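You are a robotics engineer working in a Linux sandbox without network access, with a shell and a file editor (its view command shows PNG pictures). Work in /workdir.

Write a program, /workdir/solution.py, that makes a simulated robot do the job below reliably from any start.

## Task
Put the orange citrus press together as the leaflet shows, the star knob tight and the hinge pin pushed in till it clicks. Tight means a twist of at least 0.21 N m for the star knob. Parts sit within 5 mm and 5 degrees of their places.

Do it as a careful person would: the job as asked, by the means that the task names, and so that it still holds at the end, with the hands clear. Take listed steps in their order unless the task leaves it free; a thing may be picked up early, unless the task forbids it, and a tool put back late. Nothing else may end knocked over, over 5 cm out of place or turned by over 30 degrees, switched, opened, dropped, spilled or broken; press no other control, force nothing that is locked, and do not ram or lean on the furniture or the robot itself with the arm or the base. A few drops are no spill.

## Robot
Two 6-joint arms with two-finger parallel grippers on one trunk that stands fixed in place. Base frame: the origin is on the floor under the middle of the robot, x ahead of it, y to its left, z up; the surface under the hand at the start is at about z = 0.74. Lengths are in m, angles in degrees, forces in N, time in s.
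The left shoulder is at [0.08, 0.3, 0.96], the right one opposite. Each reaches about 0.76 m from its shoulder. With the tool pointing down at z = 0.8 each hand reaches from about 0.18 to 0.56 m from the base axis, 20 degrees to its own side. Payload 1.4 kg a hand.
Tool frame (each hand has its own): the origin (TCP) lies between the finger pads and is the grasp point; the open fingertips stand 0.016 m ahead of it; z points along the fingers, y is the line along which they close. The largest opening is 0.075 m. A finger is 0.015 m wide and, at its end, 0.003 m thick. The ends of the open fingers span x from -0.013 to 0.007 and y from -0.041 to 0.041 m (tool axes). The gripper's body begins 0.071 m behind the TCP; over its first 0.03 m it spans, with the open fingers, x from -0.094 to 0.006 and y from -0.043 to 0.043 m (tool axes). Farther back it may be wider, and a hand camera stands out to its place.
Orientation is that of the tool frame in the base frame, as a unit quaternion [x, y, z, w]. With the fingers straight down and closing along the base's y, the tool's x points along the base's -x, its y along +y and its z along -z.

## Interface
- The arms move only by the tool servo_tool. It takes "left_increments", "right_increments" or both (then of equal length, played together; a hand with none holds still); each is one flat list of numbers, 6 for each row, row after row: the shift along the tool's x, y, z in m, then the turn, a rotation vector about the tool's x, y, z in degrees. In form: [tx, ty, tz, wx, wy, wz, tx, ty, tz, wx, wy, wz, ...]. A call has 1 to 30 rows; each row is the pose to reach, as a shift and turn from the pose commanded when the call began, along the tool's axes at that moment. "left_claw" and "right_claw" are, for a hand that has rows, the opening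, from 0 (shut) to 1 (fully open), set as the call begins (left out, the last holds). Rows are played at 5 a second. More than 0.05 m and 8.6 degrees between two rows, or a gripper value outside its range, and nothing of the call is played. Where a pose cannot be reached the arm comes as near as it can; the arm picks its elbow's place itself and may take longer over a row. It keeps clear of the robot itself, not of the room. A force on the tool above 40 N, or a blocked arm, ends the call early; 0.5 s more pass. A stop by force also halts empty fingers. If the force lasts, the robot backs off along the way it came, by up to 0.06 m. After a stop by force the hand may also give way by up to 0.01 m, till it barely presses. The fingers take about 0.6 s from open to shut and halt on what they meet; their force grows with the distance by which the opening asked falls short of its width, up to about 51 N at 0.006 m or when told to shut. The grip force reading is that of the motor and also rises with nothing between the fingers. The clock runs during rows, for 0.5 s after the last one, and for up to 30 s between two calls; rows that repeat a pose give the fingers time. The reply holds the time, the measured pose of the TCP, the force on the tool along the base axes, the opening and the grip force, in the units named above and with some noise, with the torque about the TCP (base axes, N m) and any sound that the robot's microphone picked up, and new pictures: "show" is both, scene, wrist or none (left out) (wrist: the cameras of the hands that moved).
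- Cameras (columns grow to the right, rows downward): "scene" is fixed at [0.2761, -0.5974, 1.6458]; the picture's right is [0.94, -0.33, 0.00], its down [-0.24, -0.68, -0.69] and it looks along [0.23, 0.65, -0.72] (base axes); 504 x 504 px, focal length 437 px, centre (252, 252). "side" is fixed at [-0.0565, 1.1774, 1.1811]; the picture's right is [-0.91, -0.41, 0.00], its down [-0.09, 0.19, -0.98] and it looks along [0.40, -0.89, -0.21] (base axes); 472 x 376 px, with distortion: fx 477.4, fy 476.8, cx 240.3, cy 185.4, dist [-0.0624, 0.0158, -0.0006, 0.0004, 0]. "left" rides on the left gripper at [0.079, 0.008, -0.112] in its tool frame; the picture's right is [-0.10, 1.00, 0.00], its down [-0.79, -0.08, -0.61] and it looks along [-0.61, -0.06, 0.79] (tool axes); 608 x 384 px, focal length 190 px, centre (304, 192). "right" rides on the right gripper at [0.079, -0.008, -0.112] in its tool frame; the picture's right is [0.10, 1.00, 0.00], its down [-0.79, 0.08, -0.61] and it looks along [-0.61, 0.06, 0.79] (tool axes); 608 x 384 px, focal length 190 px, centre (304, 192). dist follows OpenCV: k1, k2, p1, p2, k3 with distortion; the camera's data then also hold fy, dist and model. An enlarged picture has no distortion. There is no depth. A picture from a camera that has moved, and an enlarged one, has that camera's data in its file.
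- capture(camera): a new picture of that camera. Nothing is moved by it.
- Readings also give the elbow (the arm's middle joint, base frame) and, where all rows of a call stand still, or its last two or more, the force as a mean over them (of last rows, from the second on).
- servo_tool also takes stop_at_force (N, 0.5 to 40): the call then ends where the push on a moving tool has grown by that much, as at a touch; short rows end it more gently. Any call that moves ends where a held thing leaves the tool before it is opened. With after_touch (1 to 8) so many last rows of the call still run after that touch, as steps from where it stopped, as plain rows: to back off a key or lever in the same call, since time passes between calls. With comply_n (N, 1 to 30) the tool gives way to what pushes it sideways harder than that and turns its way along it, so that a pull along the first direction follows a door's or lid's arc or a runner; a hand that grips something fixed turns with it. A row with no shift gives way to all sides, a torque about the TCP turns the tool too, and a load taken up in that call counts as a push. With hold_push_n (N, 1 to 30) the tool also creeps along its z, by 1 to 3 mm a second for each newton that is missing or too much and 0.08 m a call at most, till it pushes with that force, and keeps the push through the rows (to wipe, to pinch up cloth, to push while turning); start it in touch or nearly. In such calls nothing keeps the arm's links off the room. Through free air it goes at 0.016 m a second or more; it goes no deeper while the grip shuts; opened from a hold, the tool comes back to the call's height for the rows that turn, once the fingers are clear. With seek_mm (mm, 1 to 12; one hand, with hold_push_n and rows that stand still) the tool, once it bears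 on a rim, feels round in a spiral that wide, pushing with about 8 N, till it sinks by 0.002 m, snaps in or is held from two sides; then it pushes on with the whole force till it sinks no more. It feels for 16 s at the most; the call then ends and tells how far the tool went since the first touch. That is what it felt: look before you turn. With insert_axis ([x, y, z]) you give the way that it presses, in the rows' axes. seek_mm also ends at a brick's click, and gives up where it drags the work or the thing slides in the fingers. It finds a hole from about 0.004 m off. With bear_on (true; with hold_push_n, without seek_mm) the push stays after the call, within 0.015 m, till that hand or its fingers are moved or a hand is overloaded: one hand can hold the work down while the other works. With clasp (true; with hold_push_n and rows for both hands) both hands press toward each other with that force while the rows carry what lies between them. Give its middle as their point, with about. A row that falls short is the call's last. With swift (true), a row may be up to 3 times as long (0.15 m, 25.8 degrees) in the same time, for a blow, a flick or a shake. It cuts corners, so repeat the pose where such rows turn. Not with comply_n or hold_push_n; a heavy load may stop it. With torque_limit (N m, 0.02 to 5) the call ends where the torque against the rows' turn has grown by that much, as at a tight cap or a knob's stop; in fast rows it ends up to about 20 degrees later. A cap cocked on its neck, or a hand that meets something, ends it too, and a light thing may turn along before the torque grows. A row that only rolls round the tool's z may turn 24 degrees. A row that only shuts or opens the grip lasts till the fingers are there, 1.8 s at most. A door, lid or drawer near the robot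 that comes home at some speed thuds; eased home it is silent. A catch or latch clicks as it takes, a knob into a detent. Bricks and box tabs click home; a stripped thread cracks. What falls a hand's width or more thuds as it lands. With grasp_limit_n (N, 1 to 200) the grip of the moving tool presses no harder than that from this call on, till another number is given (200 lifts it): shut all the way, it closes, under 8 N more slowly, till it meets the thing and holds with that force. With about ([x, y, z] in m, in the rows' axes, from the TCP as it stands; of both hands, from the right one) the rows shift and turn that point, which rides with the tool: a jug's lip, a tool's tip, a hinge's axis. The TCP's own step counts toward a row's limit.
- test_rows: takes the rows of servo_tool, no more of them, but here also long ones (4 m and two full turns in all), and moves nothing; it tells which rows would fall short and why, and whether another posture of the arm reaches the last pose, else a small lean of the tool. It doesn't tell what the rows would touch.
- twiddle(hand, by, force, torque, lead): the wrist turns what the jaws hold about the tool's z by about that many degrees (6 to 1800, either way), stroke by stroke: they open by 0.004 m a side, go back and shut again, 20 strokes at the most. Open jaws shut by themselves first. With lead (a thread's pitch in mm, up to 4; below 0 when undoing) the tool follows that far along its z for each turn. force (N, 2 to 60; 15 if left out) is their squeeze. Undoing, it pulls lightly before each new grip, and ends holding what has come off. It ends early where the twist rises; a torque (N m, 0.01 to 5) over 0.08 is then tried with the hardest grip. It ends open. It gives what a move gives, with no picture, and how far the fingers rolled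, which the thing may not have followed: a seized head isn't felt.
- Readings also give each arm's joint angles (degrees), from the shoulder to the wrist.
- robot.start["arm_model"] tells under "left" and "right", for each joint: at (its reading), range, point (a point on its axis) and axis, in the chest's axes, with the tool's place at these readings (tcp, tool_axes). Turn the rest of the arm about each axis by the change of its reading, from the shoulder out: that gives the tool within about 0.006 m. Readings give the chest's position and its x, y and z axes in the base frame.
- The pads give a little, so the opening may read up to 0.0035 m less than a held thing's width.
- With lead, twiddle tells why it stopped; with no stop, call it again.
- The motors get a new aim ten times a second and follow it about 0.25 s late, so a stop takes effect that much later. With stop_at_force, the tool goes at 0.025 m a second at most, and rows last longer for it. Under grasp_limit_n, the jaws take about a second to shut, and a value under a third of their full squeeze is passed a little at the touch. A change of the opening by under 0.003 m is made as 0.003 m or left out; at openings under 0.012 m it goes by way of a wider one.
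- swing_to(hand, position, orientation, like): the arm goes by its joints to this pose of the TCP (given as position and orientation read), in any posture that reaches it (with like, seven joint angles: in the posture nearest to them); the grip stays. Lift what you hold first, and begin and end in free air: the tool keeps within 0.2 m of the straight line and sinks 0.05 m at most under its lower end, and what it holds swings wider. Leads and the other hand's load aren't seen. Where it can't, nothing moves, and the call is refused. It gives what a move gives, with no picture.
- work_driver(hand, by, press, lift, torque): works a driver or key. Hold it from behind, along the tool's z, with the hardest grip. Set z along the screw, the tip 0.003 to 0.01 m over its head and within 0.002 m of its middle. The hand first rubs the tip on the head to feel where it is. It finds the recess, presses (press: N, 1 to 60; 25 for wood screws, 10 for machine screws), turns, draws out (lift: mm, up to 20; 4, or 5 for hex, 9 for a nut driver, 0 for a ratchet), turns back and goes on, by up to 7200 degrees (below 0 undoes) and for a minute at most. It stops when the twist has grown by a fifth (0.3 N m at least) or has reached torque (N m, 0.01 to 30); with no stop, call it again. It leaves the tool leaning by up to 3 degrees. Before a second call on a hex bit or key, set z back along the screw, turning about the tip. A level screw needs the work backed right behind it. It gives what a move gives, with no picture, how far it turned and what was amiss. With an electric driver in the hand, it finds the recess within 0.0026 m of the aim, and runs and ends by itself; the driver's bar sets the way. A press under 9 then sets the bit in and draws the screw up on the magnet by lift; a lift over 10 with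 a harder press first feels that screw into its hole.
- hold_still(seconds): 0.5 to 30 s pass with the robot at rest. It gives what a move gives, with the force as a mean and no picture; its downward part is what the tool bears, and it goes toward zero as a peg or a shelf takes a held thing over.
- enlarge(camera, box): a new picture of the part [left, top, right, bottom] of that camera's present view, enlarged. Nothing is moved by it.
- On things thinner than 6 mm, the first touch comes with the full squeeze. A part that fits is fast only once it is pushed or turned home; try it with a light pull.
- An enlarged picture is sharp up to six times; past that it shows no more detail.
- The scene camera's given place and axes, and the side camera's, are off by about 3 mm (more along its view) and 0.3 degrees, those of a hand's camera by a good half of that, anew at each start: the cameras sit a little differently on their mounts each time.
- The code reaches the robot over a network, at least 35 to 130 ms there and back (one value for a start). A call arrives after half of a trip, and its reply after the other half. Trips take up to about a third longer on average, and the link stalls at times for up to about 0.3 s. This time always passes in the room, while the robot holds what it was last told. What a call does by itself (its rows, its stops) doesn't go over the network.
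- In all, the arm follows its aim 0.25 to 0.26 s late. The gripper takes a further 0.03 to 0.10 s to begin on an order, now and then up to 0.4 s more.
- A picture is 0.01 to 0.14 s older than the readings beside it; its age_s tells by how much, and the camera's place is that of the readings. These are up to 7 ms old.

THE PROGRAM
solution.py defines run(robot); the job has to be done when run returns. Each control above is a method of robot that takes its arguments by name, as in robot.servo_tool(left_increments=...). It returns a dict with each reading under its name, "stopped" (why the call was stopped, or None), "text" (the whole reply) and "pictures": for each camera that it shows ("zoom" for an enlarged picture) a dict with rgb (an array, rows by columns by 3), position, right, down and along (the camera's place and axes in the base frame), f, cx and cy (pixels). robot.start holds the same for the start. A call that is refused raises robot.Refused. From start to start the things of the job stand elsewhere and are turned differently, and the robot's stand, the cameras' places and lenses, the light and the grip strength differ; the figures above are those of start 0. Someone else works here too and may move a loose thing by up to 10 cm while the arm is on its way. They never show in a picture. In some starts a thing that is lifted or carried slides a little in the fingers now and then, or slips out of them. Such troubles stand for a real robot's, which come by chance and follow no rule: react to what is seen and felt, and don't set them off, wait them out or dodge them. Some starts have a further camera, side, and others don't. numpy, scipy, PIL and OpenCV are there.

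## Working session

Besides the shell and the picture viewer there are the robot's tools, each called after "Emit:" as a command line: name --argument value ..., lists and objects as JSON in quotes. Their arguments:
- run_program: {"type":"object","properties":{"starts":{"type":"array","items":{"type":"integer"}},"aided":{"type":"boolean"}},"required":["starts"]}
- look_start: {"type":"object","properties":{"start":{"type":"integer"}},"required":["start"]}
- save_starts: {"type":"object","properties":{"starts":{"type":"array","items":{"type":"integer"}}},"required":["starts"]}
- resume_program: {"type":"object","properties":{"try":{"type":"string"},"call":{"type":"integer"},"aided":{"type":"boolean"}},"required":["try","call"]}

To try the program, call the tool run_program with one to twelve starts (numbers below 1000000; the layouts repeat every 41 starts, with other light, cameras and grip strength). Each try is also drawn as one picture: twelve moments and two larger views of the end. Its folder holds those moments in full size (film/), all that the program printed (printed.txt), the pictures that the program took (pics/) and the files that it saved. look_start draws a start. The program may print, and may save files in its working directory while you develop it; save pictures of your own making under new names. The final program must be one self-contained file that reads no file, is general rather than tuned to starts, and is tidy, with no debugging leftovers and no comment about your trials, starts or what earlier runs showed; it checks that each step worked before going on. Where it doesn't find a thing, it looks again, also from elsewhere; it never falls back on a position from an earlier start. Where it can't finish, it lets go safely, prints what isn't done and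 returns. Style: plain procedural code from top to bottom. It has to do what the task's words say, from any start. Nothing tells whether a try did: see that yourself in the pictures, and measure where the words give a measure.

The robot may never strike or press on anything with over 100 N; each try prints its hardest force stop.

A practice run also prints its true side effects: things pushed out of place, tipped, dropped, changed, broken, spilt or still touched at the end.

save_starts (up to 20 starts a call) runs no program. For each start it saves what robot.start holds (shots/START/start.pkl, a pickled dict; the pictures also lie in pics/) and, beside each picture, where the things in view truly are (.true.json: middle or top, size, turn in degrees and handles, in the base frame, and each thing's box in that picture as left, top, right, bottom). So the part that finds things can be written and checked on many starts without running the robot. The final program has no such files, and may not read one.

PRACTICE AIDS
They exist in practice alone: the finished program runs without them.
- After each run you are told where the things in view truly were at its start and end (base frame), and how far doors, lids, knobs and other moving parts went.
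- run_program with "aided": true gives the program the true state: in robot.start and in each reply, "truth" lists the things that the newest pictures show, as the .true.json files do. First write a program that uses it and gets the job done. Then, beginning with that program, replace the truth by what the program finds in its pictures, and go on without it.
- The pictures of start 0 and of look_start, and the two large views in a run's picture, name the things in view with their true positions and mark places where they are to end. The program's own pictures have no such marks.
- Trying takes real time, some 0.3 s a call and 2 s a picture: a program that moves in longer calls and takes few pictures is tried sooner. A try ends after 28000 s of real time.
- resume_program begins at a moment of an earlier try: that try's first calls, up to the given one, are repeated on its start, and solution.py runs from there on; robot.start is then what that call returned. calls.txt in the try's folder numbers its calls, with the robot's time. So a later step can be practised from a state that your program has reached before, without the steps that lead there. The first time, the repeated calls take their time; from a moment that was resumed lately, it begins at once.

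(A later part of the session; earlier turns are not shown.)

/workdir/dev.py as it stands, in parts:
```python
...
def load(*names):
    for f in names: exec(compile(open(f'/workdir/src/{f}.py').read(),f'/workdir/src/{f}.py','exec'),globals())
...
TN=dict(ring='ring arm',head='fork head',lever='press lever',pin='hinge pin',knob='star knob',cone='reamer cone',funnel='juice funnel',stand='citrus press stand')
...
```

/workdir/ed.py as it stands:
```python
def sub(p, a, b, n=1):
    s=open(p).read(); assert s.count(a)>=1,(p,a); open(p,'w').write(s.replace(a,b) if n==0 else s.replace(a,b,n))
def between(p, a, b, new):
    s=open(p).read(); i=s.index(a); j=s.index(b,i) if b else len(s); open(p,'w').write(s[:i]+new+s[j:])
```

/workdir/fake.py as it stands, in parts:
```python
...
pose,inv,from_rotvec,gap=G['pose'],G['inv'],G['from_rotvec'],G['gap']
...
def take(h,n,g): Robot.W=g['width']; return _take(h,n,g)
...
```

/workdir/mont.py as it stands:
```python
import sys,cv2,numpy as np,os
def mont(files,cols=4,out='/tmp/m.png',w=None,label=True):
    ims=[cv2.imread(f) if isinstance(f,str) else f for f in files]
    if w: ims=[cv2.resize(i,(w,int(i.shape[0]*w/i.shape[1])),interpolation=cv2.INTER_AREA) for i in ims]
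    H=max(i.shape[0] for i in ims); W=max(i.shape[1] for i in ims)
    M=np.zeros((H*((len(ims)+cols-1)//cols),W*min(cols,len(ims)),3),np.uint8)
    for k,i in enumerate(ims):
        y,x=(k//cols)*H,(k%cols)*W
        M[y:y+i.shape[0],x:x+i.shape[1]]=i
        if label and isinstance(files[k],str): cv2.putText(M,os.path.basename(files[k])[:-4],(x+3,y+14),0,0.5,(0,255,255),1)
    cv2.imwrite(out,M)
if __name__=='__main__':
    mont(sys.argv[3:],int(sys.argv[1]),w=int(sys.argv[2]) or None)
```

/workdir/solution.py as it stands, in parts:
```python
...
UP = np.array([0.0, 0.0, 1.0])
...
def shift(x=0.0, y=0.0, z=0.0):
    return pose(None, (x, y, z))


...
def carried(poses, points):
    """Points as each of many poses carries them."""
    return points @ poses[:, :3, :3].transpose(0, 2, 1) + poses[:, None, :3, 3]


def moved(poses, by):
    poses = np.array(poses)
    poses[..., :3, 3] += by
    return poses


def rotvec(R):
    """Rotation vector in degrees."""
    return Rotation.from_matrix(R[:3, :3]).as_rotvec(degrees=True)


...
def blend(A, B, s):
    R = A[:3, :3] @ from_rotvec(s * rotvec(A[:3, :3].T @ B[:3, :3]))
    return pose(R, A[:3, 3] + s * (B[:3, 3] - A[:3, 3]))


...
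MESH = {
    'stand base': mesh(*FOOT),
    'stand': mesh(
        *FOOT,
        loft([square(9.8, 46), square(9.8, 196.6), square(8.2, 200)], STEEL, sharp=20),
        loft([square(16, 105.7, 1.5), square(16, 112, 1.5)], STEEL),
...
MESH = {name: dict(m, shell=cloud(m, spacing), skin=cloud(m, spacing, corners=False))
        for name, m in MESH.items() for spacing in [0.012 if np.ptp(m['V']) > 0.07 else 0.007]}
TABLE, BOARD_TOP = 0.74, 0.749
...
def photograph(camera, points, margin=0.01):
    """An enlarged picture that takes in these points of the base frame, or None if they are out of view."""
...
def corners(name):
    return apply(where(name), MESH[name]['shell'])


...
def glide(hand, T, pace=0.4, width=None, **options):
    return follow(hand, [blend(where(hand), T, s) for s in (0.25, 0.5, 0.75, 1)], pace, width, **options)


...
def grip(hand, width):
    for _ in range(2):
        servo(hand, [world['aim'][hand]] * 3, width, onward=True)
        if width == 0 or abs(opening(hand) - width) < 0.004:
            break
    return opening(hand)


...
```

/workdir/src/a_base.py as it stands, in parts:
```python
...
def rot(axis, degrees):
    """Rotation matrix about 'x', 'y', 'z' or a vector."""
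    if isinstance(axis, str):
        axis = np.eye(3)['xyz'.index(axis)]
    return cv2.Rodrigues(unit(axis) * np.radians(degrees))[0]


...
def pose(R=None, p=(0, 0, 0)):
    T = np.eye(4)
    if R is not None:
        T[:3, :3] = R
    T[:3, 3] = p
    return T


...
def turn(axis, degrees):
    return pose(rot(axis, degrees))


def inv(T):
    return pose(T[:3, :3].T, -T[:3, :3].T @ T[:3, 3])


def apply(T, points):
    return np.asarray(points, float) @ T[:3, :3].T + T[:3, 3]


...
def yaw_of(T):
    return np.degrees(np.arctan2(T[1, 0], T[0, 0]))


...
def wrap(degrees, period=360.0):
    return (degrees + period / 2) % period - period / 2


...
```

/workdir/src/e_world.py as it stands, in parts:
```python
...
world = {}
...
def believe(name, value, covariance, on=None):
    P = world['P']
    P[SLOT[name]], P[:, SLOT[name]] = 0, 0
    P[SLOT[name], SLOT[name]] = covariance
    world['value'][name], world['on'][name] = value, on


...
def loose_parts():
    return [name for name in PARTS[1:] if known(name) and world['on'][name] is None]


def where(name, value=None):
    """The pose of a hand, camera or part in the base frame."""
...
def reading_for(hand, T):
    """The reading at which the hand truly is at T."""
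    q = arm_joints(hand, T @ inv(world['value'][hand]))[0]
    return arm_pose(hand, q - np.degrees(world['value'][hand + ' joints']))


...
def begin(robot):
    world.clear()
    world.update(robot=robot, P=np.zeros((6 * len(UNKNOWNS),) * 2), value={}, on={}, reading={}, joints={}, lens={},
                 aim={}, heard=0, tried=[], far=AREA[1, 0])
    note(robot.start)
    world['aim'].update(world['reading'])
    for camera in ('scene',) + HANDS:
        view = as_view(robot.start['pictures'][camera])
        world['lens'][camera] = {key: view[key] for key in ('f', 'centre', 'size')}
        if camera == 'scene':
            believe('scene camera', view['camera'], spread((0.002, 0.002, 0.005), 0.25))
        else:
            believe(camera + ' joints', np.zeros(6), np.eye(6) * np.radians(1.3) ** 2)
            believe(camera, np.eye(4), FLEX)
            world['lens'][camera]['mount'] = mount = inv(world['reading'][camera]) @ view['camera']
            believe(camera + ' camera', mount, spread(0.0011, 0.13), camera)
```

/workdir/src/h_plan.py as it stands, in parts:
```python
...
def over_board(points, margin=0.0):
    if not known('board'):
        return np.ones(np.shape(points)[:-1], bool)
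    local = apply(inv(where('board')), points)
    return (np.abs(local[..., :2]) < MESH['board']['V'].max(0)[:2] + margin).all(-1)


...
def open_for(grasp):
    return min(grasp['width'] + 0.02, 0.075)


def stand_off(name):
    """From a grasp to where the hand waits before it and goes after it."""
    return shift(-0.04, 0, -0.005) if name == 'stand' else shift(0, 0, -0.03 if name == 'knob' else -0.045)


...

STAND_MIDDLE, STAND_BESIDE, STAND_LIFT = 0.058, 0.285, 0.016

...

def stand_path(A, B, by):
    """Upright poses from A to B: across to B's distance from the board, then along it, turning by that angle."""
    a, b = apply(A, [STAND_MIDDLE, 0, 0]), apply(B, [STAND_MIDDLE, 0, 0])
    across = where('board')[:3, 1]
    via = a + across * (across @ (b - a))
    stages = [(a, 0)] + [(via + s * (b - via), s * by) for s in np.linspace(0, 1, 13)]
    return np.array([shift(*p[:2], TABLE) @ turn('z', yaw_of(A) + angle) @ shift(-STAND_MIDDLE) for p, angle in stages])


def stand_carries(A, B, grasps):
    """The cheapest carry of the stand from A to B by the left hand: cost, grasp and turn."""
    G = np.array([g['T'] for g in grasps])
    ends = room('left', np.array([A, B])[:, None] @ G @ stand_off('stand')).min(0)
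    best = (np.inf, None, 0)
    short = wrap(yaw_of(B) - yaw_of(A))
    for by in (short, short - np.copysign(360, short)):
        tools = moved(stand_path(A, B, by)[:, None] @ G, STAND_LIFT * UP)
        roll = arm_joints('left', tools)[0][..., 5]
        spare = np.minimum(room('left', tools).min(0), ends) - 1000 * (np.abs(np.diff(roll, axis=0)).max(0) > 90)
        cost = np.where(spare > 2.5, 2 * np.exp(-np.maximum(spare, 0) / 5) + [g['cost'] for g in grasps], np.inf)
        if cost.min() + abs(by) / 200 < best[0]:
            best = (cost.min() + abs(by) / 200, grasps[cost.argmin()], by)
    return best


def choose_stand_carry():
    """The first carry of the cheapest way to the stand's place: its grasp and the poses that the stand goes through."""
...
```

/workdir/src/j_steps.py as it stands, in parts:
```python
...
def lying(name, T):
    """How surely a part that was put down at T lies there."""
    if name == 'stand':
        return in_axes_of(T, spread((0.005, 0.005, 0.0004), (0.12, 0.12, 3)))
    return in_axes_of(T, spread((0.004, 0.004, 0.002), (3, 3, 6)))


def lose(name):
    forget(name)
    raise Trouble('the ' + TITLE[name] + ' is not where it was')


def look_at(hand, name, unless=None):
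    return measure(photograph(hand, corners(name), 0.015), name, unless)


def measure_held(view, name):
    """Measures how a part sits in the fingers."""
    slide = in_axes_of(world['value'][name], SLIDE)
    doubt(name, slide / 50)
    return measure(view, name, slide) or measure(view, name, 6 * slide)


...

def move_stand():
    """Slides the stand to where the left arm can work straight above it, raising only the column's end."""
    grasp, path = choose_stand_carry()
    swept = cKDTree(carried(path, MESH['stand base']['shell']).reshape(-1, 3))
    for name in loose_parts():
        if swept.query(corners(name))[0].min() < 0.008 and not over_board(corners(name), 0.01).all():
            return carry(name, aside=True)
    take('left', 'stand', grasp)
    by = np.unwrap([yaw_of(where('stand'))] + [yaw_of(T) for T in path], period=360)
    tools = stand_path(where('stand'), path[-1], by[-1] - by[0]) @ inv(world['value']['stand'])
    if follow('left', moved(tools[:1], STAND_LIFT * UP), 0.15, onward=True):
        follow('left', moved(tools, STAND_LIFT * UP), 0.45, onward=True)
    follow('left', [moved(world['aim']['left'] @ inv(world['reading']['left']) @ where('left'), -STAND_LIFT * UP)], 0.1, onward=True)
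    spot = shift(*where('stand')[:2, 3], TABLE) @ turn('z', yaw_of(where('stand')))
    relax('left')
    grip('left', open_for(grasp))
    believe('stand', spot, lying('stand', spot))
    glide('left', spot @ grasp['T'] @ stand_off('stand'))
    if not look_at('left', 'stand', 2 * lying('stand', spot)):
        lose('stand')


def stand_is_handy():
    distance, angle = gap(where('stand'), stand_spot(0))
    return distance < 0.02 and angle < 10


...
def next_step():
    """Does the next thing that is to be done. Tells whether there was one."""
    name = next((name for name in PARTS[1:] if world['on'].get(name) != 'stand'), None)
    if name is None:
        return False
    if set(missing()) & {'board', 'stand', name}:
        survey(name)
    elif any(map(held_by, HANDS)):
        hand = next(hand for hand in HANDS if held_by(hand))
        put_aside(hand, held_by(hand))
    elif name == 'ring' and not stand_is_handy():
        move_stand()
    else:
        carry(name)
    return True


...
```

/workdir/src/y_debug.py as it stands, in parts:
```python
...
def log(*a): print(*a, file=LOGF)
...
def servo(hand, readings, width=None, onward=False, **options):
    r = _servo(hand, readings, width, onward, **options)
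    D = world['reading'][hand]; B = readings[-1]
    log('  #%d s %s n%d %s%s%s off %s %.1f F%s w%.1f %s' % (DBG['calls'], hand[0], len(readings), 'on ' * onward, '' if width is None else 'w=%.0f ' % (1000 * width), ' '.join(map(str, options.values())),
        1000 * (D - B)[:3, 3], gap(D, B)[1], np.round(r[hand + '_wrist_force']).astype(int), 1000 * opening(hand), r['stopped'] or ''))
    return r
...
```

```bash
cd /workdir && cat > lay2.py <<'E'
from dev import *
Tr=pickle.load(open('truth.pkl','rb'))
ims=[]
for s in range(0,40):
    t=Tr[s]
    if 'parts board' not in t: continue
    b=t['parts board']; B=pose(rot('z',b['yaw']+90 if b['size'][0]>0.33 else b['yaw']),b['centre'])
    if abs(wrap(yaw_of(B)))>90: B=B@turn('z',180)
    out=[]
    for n,u in t.items():
        if n=='parts board' or 'size' not in u: continue
        c=np.array(u['centre']);z=np.array(u['size']);R=rot('z',u.get('yaw',0))
        P=apply(inv(B),[c+R@[a*z[0]/2,b_*z[1]/2,0] for a,b_ in((1,1),(1,-1),(-1,-1),(-1,1))])
        if n in TN.values():
            if n!=TN['stand'] and P[:,1].max()>0.185: out.append('PART %s %.0f'%(n[:6],1000*P[:,1].max()))
        elif P[:,1].max()>0.18: out.append('%s x%.0f..%.0f y%.0f'%(n[:7],1000*P[:,0].min(),1000*P[:,0].max(),1000*P[:,1].min()))
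    st=apply(inv(B),t[TN['stand']]['centre'])
    print(s,'B',np.round(b['centre'][:2],2),'%.0f'%yaw_of(B),'st %.0f %.0f yaw %.0f'%(1000*st[0],1000*st[1],t[TN['stand']]['yaw']),' | '.join(out))
E
python3 lay2.py
```

```text
1 B [ 0.46 -0.09] 0 st -34 273 yaw -7 PART press  247 | dried p x-149..-71 y422 | candied x-27..27 y421 | filler  x-148..-112 y512 | berry b x66..144 y421 | chard m x-47..-44 y553
2 B [ 0.42 -0.02] -1 st -28 288 yaw -177 PART press  312 | dried p x-164..-85 y394 | candied x-41..12 y396 | berry b x52..130 y398 | filler  x-164..-127 y484 | chard m x-63..-60 y527 | lamp po x98..112 y508
3 B [ 0.51 -0.19] 0 st -48 299 yaw 40 dried p x-149..-71 y422 | filler  x-148..-112 y512 | candied x-27..27 y421 | chard m x-46..-43 y553 | level f x-148..-122 y592 | kale ma x4..6 y553
4 B [ 0.49 -0.19] 1 st 66 300 yaw 21 dried p x-122..-44 y424 | filler  x-120..-83 y514 | candied x-0..54 y420 | chard m x-18..-14 y553 | level f x-118..-93 y594 | kale ma x32..36 y552
5 B [ 0.34 -0.05] -1 st 23 307 yaw 98 dried p x-138..-59 y426 | candied x-16..38 y428 | berry b x77..155 y430 | filler  x-139..-102 y516 | lamp po x123..138 y539 | chard m x-38..-34 y558
6 B [ 0.45 -0.05] -1 st 3 267 yaw -174 dried p x-144..-66 y427 | candied x-22..32 y428 | filler  x-145..-108 y517 | berry b x71..149 y431 | chard m x-44..-40 y559
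7 B [ 0.37 -0.09] -3 st 2 305 yaw -147 dried p x-181..-101 y413 | candied x-58..-5 y421 | berry b x35..113 y428 | filler  x-184..-147 y503 | lamp po x77..92 y536 | chard m x-85..-80 y549
8 B [ 0.44 -0.02] -14 st -61 300 yaw -1 dried p x-278..-196 y351 | candied x-154..-109 y389 | filler  x-299..-256 y438 | chard m x-208..-199 y502 | berry b x-67..12 y409 | kale ma x-159..-151 y514
9 B [ 0.34 -0.17] 2 st -12 286 yaw 14 dried p x-117..-39 y409 | candied x5..60 y403 | berry b x97..176 y398 | filler  x-114..-76 y498 | chard m x-11..-7 y537 | lamp po x149..163 y509
10 B [ 0.45 -0.08] 5 st 50 329 yaw -175 dried p x-100..-24 y426 | candied x19..76 y411 | filler  x-94..-55 y513 | chard m x10..15 y548 | berry b x111..192 y400 | kale ma x60..65 y544
11 B [ 0.5  -0.04] 4 st 31 299 yaw -94 dried p x-112..-36 y426 | candied x8..64 y414 | filler  x-107..-69 y513
12 B [ 0.5  -0.04] -2 st -47 296 yaw -93 dried p x-159..-80 y418 | candied x-36..17 y423 | filler  x-161..-124 y508 | chard m x-61..-57 y552
13 B [ 0.44 -0.12] -3 st 17 292 yaw -17 dried p x-150..-71 y400 | candied x-27..25 y407 | filler  x-154..-116 y490 | chard m x-54..-50 y536 | berry b x66..143 y414 | kale ma x-4..0 y539
14 B [ 0.33 -0.09] -1 st -49 309 yaw 157 candied x-7..47 y424 | dried p x-129..-50 y422 | berry b x86..164 y426 | lamp po x132..147 y535 | kale ma x21..25 y555 | chard m x-29..-25 y555 | basil m x71..75 y556
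16 B [ 0.46 -0.09] -1 st 12 307 yaw -161 PART ring a 196 | dried p x-159..-80 y422 | candied x-37..17 y424 | filler  x-160..-123 y512 | chard m x-59..-55 y555 | berry b x56..134 y426 | kale ma x-9..-5 y556
17 B [0.38 0.03] 2 st 77 279 yaw 166 dried p x-99..-21 y405 | candied x22..77 y398 | berry b x115..194 y394 | filler  x-96..-59 y493 | lamp po x167..181 y504
18 B [ 0.44 -0.1 ] 1 st 17 312 yaw 106 dried p x-174..-96 y435 | candied x-52..2 y431 | filler  x-172..-135 y524 | berry b x40..119 y429
19 B [0.45 0.  ] 3 st -10 307 yaw 28 dried p x-115..-38 y434 | candied x6..61 y425 | filler  x-111..-73 y523
20 B [ 0.51 -0.09] -6 st -74 306 yaw -87 PART press  278 | dried p x-195..-115 y404 | candied x-71..-21 y419 | filler  x-203..-164 y493
21 B [ 0.4 -0.1] 2 st 37 290 yaw 3 dried p x-120..-43 y391 | candied x1..56 y385 | filler  x-117..-80 y480 | chard m x-14..-11 y519 | berry b x93..173 y380 | kale ma x36..39 y517 | lamp po x145..160 y491
22 B [ 0.46 -0.07] 0 st 28 297 yaw 159 dried p x-145..-67 y402 | candied x-23..31 y401 | filler  x-144..-108 y492 | chard m x-43..-40 y533 | berry b x70..148 y401 | kale ma x8..11 y533
23 B [ 0.35 -0.13] -1 st 42 301 yaw -88 candied x-24..29 y415 | dried p x-147..-68 y414 | berry b x68..147 y418 | lamp po x115..129 y527 | filler  x-147..-111 y504 | chard m x-46..-43 y546
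24 B [ 0.36 -0.15] 2 st -30 317 yaw 103 PART press  226 | dried p x-136..-58 y439 | candied x-14..41 y432 | berry b x78..157 y428 | filler  x-133..-95 y528
25 B [ 0.46 -0.15] 1 st 75 311 yaw -90 dried p x-140..-62 y431 | candied x-18..36 y428 | filler  x-138..-101 y521 | berry b x74..153 y426 | chard m x-36..-32 y561 | kale ma x14..18 y560
26 B [ 0.5  -0.05] 2 st -1 325 yaw 13 dried p x-121..-43 y439 | candied x1..56 y433 | filler  x-118..-80 y528 | chard m x-15..-11 y567
27 B [ 0.5 -0.1] -5 st -33 299 yaw 172 dried p x-224..-144 y411 | candied x-100..-49 y424 | filler  x-231..-192 y500
28 B [ 0.5  -0.09] 2 st 45 312 yaw -15 dried p x-120..-43 y423 | candied x1..56 y417 | filler  x-117..-80 y512
29 B [ 0.46 -0.09] 0 st -46 299 yaw -107 PART press  194 | dried p x-149..-71 y422 | candied x-27..27 y421 | filler  x-148..-112 y512 | chard m x-47..-44 y553
30 B [ 0.49 -0.1 ] 0 st -55 306 yaw -95 PART press  190 | dried p x-179..-101 y428 | candied x-57..-3 y427 | filler  x-178..-142 y518 | chard m x-77..-74 y559 | berry b x36..114 y427 | kale ma x-26..-23 y559
31 B [ 0.5  -0.08] 3 st -12 315 yaw 9 PART press  185 | PART star k 240 | dried p x-117..-40 y415 | filler  x-113..-75 y503 | candied x4..59 y405 | chard m x-9..-5 y540 | level f x-108..-82 y584 | kale ma x41..45 y537
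33 B [ 0.52 -0.11] 2 st 8 264 yaw -4 dried p x-143..-66 y397 | candied x-22..33 y391 | filler  x-140..-103 y486
34 B [ 0.45 -0.08] 1 st -39 296 yaw -149 dried p x-129..-51 y413 | candied x-8..47 y410 | filler  x-127..-91 y503
35 B [ 0.35 -0.15] 2 st 31 338 yaw 171 PART press  237 | dried p x-119..-41 y439 | candied x3..58 y433 | berry b x95..174 y428 | filler  x-116..-78 y528 | chard m x-13..-9 y567 | lamp po x147..161 y539
36 B [ 0.53 -0.1 ] -3 st -23 309 yaw 44 dried p x-191..-112 y420
37 B [ 0.49 -0.13] 5 st -7 295 yaw 2 PART press  205 | dried p x-87..-11 y421 | candied x33..89 y406 | filler  x-81..-42 y508 | chard m x24..29 y543 | level f x-73..-46 y589 | kale ma x74..79 y538
38 B [ 0.44 -0.02] 2 st -65 287 yaw -162 dried p x-164..-86 y410 | candied x-42..12 y403 | berry b x50..129 y399 | filler  x-161..-123 y499
```

```bash
cd /workdir && for s in 1 6 8; do echo == $s; grep -n "F\[" runs/010_start$s/log.txt | cut -c1-150 | awk '{print}' | grep -E "\-(1[0-9]|2[0-9])(\.[0-9])?\]" | head -14; done; grep -h "s l" runs/012_start14/log.txt | grep -E "\-(1[0-9]|2[0-9])\]" | cut -c1-100 | head -20
```

```text
== 1
16:  #10 servo l n6  t19 off [-12.47   1.66  -8.81] 3.7deg F[-4.3, 1.7, -24.7] w20.0 
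17:  #11 servo l n4  t21 off [-3.97 -1.34 -1.81] 1.5deg F[2.6, -0.4, -25.4] w20.0 
18:  #12 servo l n2  t22 off [-2.77  0.36 -0.01] 0.9deg F[2.7, -1.5, -23.2] w20.0 
21:  #14 servo l n6  t24 off [-1.84  1.98 -2.63] 0.7deg F[5.1, -2.2, -21.9] w20.0 
24:  #16 servo l n2  t26 off [ 0.47 -0.2   0.82] 0.4deg F[3.8, -0.8, -21.8] w20.0 
== 6
18:  #11 servo l n6  t20 off [ 11.09   4.38 -11.8 ] 2.2deg F[-8.2, 0.4, -26.6] w20.1 
19:  #12 servo l n4  t22 off [ 2.82  1.49 -4.09] 1.3deg F[4.7, 0.1, -24.4] w20.1 
20:  #13 servo l n2  t23 off [0.33 1.1  0.41] 0.6deg F[11.6, -0.7, -19.7] w20.1 
23:  #15 servo l n30  t30 off [-26.52  -1.44   7.56] 5.9deg F[7.0, 0.5, -20.4] w20.1 
24:  #16 servo l n23  t36 off [-3.61 -9.49  2.31] 3.6deg F[-4.0, 1.8, -25.2] w20.1 
27:  #18 servo l n4  t38 off [-2.9  -1.77 -0.5 ] 1.4deg F[5.1, -3.1, -20.5] w20.1 
28:  #19 servo l n2  t39 off [-1.5  -0.47 -0.5 ] 0.7deg F[1.2, -2.5, -23.5] w20.1 
29:  #20 servo l n6  t40 off [-1.06  0.31  3.2 ] 0.3deg F[0.3, -2.2, -14.0] w20.1 
== 8
15:  #9 servo l n6  t18 off [ -8.18   6.39 -10.52] 3.7deg F[-3.7, -0.3, -24.3] w20.0 
16:  #10 servo l n4  t20 off [-5.49  2.89 -2.32] 2.3deg F[4.0, -0.2, -24.0] w20.0 
17:  #11 servo l n3  t21 off [-2.69  2.29 -0.62] 1.0deg F[1.2, -0.4, -23.4] w20.0 
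20:  #13 servo l n7  t23 off [-2.53 -1.22 -3.25] 0.6deg F[4.6, -0.8, -21.4] w20.0 
23:  #15 servo l n2  t24 off [ 0.11 -0.31  0.53] 0.2deg F[3.6, 0.1, -21.6] w20.0 
  #28 s l n5 on  off [ 6.8  3.2 -9.3] 2.0 F[ -2   1 -24] w19.9 
  #29 s l n27 on  off [ 3.3 -5.4 -9.3] 1.7 F[  2  -1 -20] w19.9 
  #30 s l n27 on  off [-6.6  2.3 -6.1] 2.9 F[  6  -1 -17] w19.9 
  #42 s l n6 on  off [-4.9 -4.4 -8.8] 2.0 F[  0   0 -24] w19.9 
  #43 s l n5 on  off [-16.3   0.1  -5.1] 4.2 F[ -7   3 -14] w19.9 
  #54 s l n5 on  off [-7.2  1.  -7.7] 2.4 F[  0   0 -25] w19.9 
  #66 s l n5 on  off [-8.3  1.3 -7.4] 2.8 F[ -3   2 -23] w19.9 
  #78 s l n6 on  off [-9.9  1.4 -7.3] 2.9 F[ -1   2 -25] w19.9 
  #90 s l n6 on  off [-10.5   0.8  -6.1] 3.4 F[ -2   2 -24] w19.9 
  #102 s l n5 on  off [-9.9  1.3 -6.6] 3.0 F[ -2   3 -26] w19.9 
  #115 s l n6 on  off [-10.2   1.9  -6. ] 3.6 F[ -2   2 -24] w19.9 
  #127 s l n6 on  off [-10.4   1.2  -6. ] 3.4 F[ -3   1 -25] w19.9 
  #139 s l n6 on  off [-11.4   1.2  -6.1] 3.4 F[ -3   2 -25] w19.9 
  #153 s l n6 on  off [-9.9  1.2 -5.8] 3.3 F[ -4   1 -26] w19.9 
  #166 s l n6 on  off [-10.7   0.3  -6.1] 3.4 F[ -4   2 -25] w19.9 
  #180 s l n6 on  off [-10.2   0.3  -6.4] 3.2 F[ -3   1 -26] w19.9 
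  #192 s l n6 on  off [-11.4   1.3  -6.1] 3.1 F[ -3   1 -25] w19.9 
  #204 s l n6 on  off [-9.7  0.8 -6.7] 3.1 F[ -3   1 -25] w19.9 
  #216 s l n6 on  off [-10.7   1.5  -6. ] 3.4 F[ -4   3 -25] w19.9 
  #230 s l n6 on  off [-10.3   0.5  -5.7] 3.3 F[ -2   2 -25] w19.9 
```

```bash
cd /workdir && cat ed.py && cat fake.py | head -60 && python3 - <<'E'
from ed import *
sub('src/h_plan.py','STAND_MIDDLE, STAND_BESIDE, STAND_LIFT = 0.058, 0.285, 0.016','STAND_MIDDLE, STAND_BESIDE = 0.058, 0.296')
between('src/h_plan.py','def stand_path(A, B, by):','def stand_carries',
'''def upright(T):
    """The stand set squarely on the table where the middle of its foot is."""
    return shift(*apply(T, [STAND_MIDDLE, 0, 0])[:2], TABLE) @ turn('z', yaw_of(T)) @ shift(-STAND_MIDDLE)


def stand_path(A, B, by):
    """Upright poses from A to B: across to B's distance from the board, then along it, turning by that angle."""
    a, b = apply(A, [STAND_MIDDLE, 0, 0]), apply(B, [STAND_MIDDLE, 0, 0])
    across = where('board')[:3, 1]
    via = a + across * (across @ (b - a))
    stages = [(a + s * (via - a), 0) for s in np.linspace(0, 1, int(np.linalg.norm(via - a) / 0.015) + 2)]
    count = int(max(np.linalg.norm(b - via) / 0.02, abs(by) / 12)) + 2
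    stages += [(via + s * (b - via), s * by) for s in np.linspace(0, 1, count)[1:]]
    return np.array([shift(*p[:2], TABLE) @ turn('z', yaw_of(A) + angle) @ shift(-STAND_MIDDLE) for p, angle in stages])


''')
sub('src/h_plan.py',"tools = moved(stand_path(A, B, by)[:, None] @ G, STAND_LIFT * UP)","tools = stand_path(A, B, by)[:, None] @ G")
between('src/j_steps.py','def move_stand():','def stand_is_handy',
'''def drag_to(spot, keenness):
    """Sends the hand that holds the stand to this spot, and beyond it by a share of what the arm gives way.

    The stand is heavier than the arm may carry, so the table goes on bearing half of it."""
    aim, reading = world['aim']['left'], world['reading']['left']
    goal = reading_for('left', spot @ inv(world['value']['stand']))
    goal[:3, :3] = from_rotvec(keenness * rotvec(aim[:3, :3] @ reading[:3, :3].T)) @ goal[:3, :3]
    goal[:2, 3] += keenness * (aim - reading)[:2, 3]
    if keenness:
        borne = -world['reply']['left_wrist_force'][2]
        goal[2, 3] = aim[2, 3] + np.clip((11 - borne) / 4000, -0.003, 0.003)
    rows = int(max(np.array(gap(aim, goal)) / (0.01, 5))) + 1
    servo('left', [blend(aim, goal, (k + 1) / rows) for k in range(rows)], onward=True)
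    measure_held(photograph('left', corners('stand')), 'stand')
    log('     drag', 1000 * apply(inv(spot) @ where('stand'), [STAND_MIDDLE, 0, 0]), rotvec(inv(spot) @ where('stand')), 'grip', rotvec(world['value']['stand']))
    return gap(upright(where('stand')) @ shift(STAND_MIDDLE), spot @ shift(STAND_MIDDLE))


def move_stand():
    """Slides the stand to where the left arm can work straight above it."""
    grasp, path = choose_stand_carry()
    swept = cKDTree(carried(path, MESH['stand base']['shell']).reshape(-1, 3))
    for name in loose_parts():
        if swept.query(corners(name))[0].min() < 0.012 and not over_board(corners(name), 0.01).all():
            return carry(name, aside=True)
    take('left', 'stand', grasp)
    world['drags'] += 1
    by = np.unwrap([yaw_of(where('stand'))] + [yaw_of(T) for T in path], period=360)
    path = stand_path(where('stand'), path[-1], by[-1] - by[0])
    for k, spot in enumerate(path):
        within = (0.015, 9) if k + 1 < len(path) else (0.006, 4)
        if not any(np.less(drag_to(spot, 0.8), within).all() for _ in range(5)):
            break
    for keenness in (0.4, 0):
        drag_to(upright(where('stand')), keenness)
    spot = upright(where('stand'))
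    grip('left', open_for(grasp))
    believe('stand', spot, lying('stand', spot))
    glide('left', spot @ grasp['T'] @ stand_off('stand'))
    if not look_at('left', 'stand', 2 * lying('stand', spot)):
        lose('stand')


''')
sub('src/j_steps.py',"elif name == 'ring' and not stand_is_handy():","elif name == 'ring' and not stand_is_handy() and world['drags'] < 4:")
sub('src/e_world.py',"aim={}, heard=0, tried=[],","aim={}, heard=0, drags=0, tried=[],")
E
cat > src/z_stand.py <<'E'
_carry = carry
def carry(name, aside=False):
    if not aside: raise SystemError('stop')
    return _carry(name, aside)
_survey = survey
def survey(w):
    if world['tried']: raise SystemError('lost')
    return _survey(w)
E
cat mk.sh; ./mk.sh y_debug.py z_stand.py && tail -12 solution.py && python3 fake.py 22 12
```

```text
def sub(p, a, b, n=1):
    s=open(p).read(); assert s.count(a)>=1,(p,a); open(p,'w').write(s.replace(a,b) if n==0 else s.replace(a,b,n))
def between(p, a, b, new):
    s=open(p).read(); i=s.index(a); j=s.index(b,i) if b else len(s); open(p,'w').write(s[:i]+new+s[j:])
"""Kinematic stub: catches Python errors in the flow. usage: fake.py START"""
import sys,os,pickle,numpy as np,json
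from scipy.spatial.transform import Rotation
os.makedirs('/tmp/fk',exist_ok=True); os.chdir('/tmp/fk'); os.system('rm -f /tmp/fk/*')
G={'__name__':'sol'}; exec(compile(open('/workdir/solution.py').read(),'solution.py','exec'),G)
pose,inv,from_rotvec,gap=G['pose'],G['inv'],G['from_rotvec'],G['gap']
s=int(sys.argv[1])
class Robot:
    class Refused(Exception): pass
    def __init__(r):
        r.start=pickle.load(open(f'/workdir/shots/{s}/start.pkl','rb'))
        r.start['truth']=list(pickle.load(open('/workdir/truth.pkl','rb'))[s].values())
        r.T={h:pose(Rotation.from_quat(r.start[h+'_orientation']).as_matrix(),r.start[h+'_position']) for h in('left','right')}
        r.w=dict(left=.075,right=.075); r.t=0
        r.cam={c:pose(np.array([p['right'],p['down'],p['along']]).T,p['position']) for c,p in r.start['pictures'].items()}
        r.mount={h:inv(r.T[h])@r.cam[h] for h in r.T}
    def reply(r):
        d=dict(stopped=None,text='click',time_s=r.t)
        for h in r.T: d.update({h+'_position':r.T[h][:3,3].tolist(),h+'_orientation':Rotation.from_matrix(r.T[h][:3,:3]).as_quat().tolist(),h+'_gripper_width':r.w[h],h+'_wrist_force':[0,0,0],h+'_ft_torque':[0,0,0],h+'_gripper_force':0})
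        return d
    def servo_tool(r,**k):
        for h in r.T:
            if h+'_increments' in k:
                rows=np.array(k[h+'_increments']).reshape(-1,6); assert 1<=len(rows)<=30; prev=np.eye(4)
                for x in rows:
                    D=pose(from_rotvec(x[3:]),x[:3]); d,a=gap(prev,D); assert d<=.05 and a<=8.6,(d,a); prev=D
                r.T[h]=r.T[h]@prev; r.t+=.2*len(rows)+.5
                if h+'_claw' in k: r.w[h]=k[h+'_claw']*.075 or Robot.W
        return r.reply()
    def hold_still(r,**k): return r.reply()
    def twiddle(r,**k): return dict(r.reply(),stopped='tight')
    def enlarge(r,camera,box):
        p=dict(r.start['pictures'][camera]); C=r.cam[camera] if camera=='scene' else r.T[camera]@r.mount[camera]
        z=p['rgb'].shape[1]/(box[2]-box[0])
        p.update(position=C[:3,3],right=C[:3,0],down=C[:3,1],along=C[:3,2],f=p['f']*z,cx=(p['cx']-box[0])*z,cy=(p['cy']-box[1])*z)
        return dict(pictures=dict(zoom=p))
TRUE=pickle.load(open('/workdir/truth.pkl','rb'))[s]
def bf(view,name,slack=0.):
    T,H=G['relation'](view['frame'],name)
    return dict(T=T,H=H,S=H@G['world']['P']@H.T+np.eye(6)*1e-8+slack,offset=np.zeros(6),information=np.eye(6)*1e5,score=.8,length=.3,surprise=0,slack=slack,evidence=30,colour=1)
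G['_best_fit']=bf
_take=G['take']
def take(h,n,g): Robot.W=g['width']; return _take(h,n,g)
G['take']=take
_find=G['find']
def find(camera,plan,n,rests,least):
    if n=='knob': _find(camera,plan,n,rests,least)
    t=TRUE.get(G['TN'][n],dict(centre=[.45,-.09,0],yaw=0)); c=t['centre']
    T=G['shift'](c[0],c[1],.74 if n in('stand','board') else .749)@G['turn']('z',G['wrap'](t['yaw'],90) if n=='board' else t['yaw']+90*(n=='pin'))@G['rest_pose'](n,(0,0))
    G['believe'](n,T,G['lying'](n,T)); return True
G['find']=find
G['run'](Robot())
os.system('tail -%s log.txt'%(sys.argv[2] if len(sys.argv)>2 else 3))
#!/bin/bash
# usage: mk.sh [extra files...]  -> solution.py
cd /workdir/src; cat $(ls [a-w]_*.py) "$@" > ../solution.py; python3 -c "import ast;ast.parse(open('/workdir/solution.py').read())"; wc -l ../solution.py
1980 ../solution.py
    try: _run(robot)
    except Exception:
        log(traceback.format_exc()); print(traceback.format_exc()[-200:])
    log('END calls', DBG['calls'], 'real %.0fs cpu %.0fs' % (time.time() - t, time.process_time()), 'fitted', [n for n in PARTS if world['on'].get(n) == 'stand'])
_carry = carry
def carry(name, aside=False):
    if not aside: raise SystemError('stop')
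    return _carry(name, aside)
_survey = survey
def survey(w):
    if world['tried']: raise SystemError('lost')
    return _survey(w)
           ~~~~~~~~~^^
  File "solution.py", line 1960, in g
    r = f(*a, **k)
  File "solution.py", line 1874, in next_step
    carry(name)
    ~~~~~^^^^^^
  File "solution.py", line 1975, in carry
    if not aside: raise SystemError('stop')
                  ^^^^^^^^^^^^^^^^^^^^^^^^^
SystemError: stop

END calls 70 real 2s cpu 3s fitted []
 1874, in next_step
    carry(name)
    ~~~~~^^^^^^
  File "solution.py", line 1975, in carry
    if not aside: raise SystemError('stop')
                  ^^^^^^^^^^^^^^^^^^^^^^^^^
SystemError: stop
```

```bash
cd /workdir && python3 - <<'E'
from ed import *
sub('src/y_debug.py',"    except Exception:\n","    except SystemError as e: log('STOP', e)\n    except Exception:\n")
E
./mk.sh y_debug.py z_stand.py
```

```text
1981 ../solution.py
```

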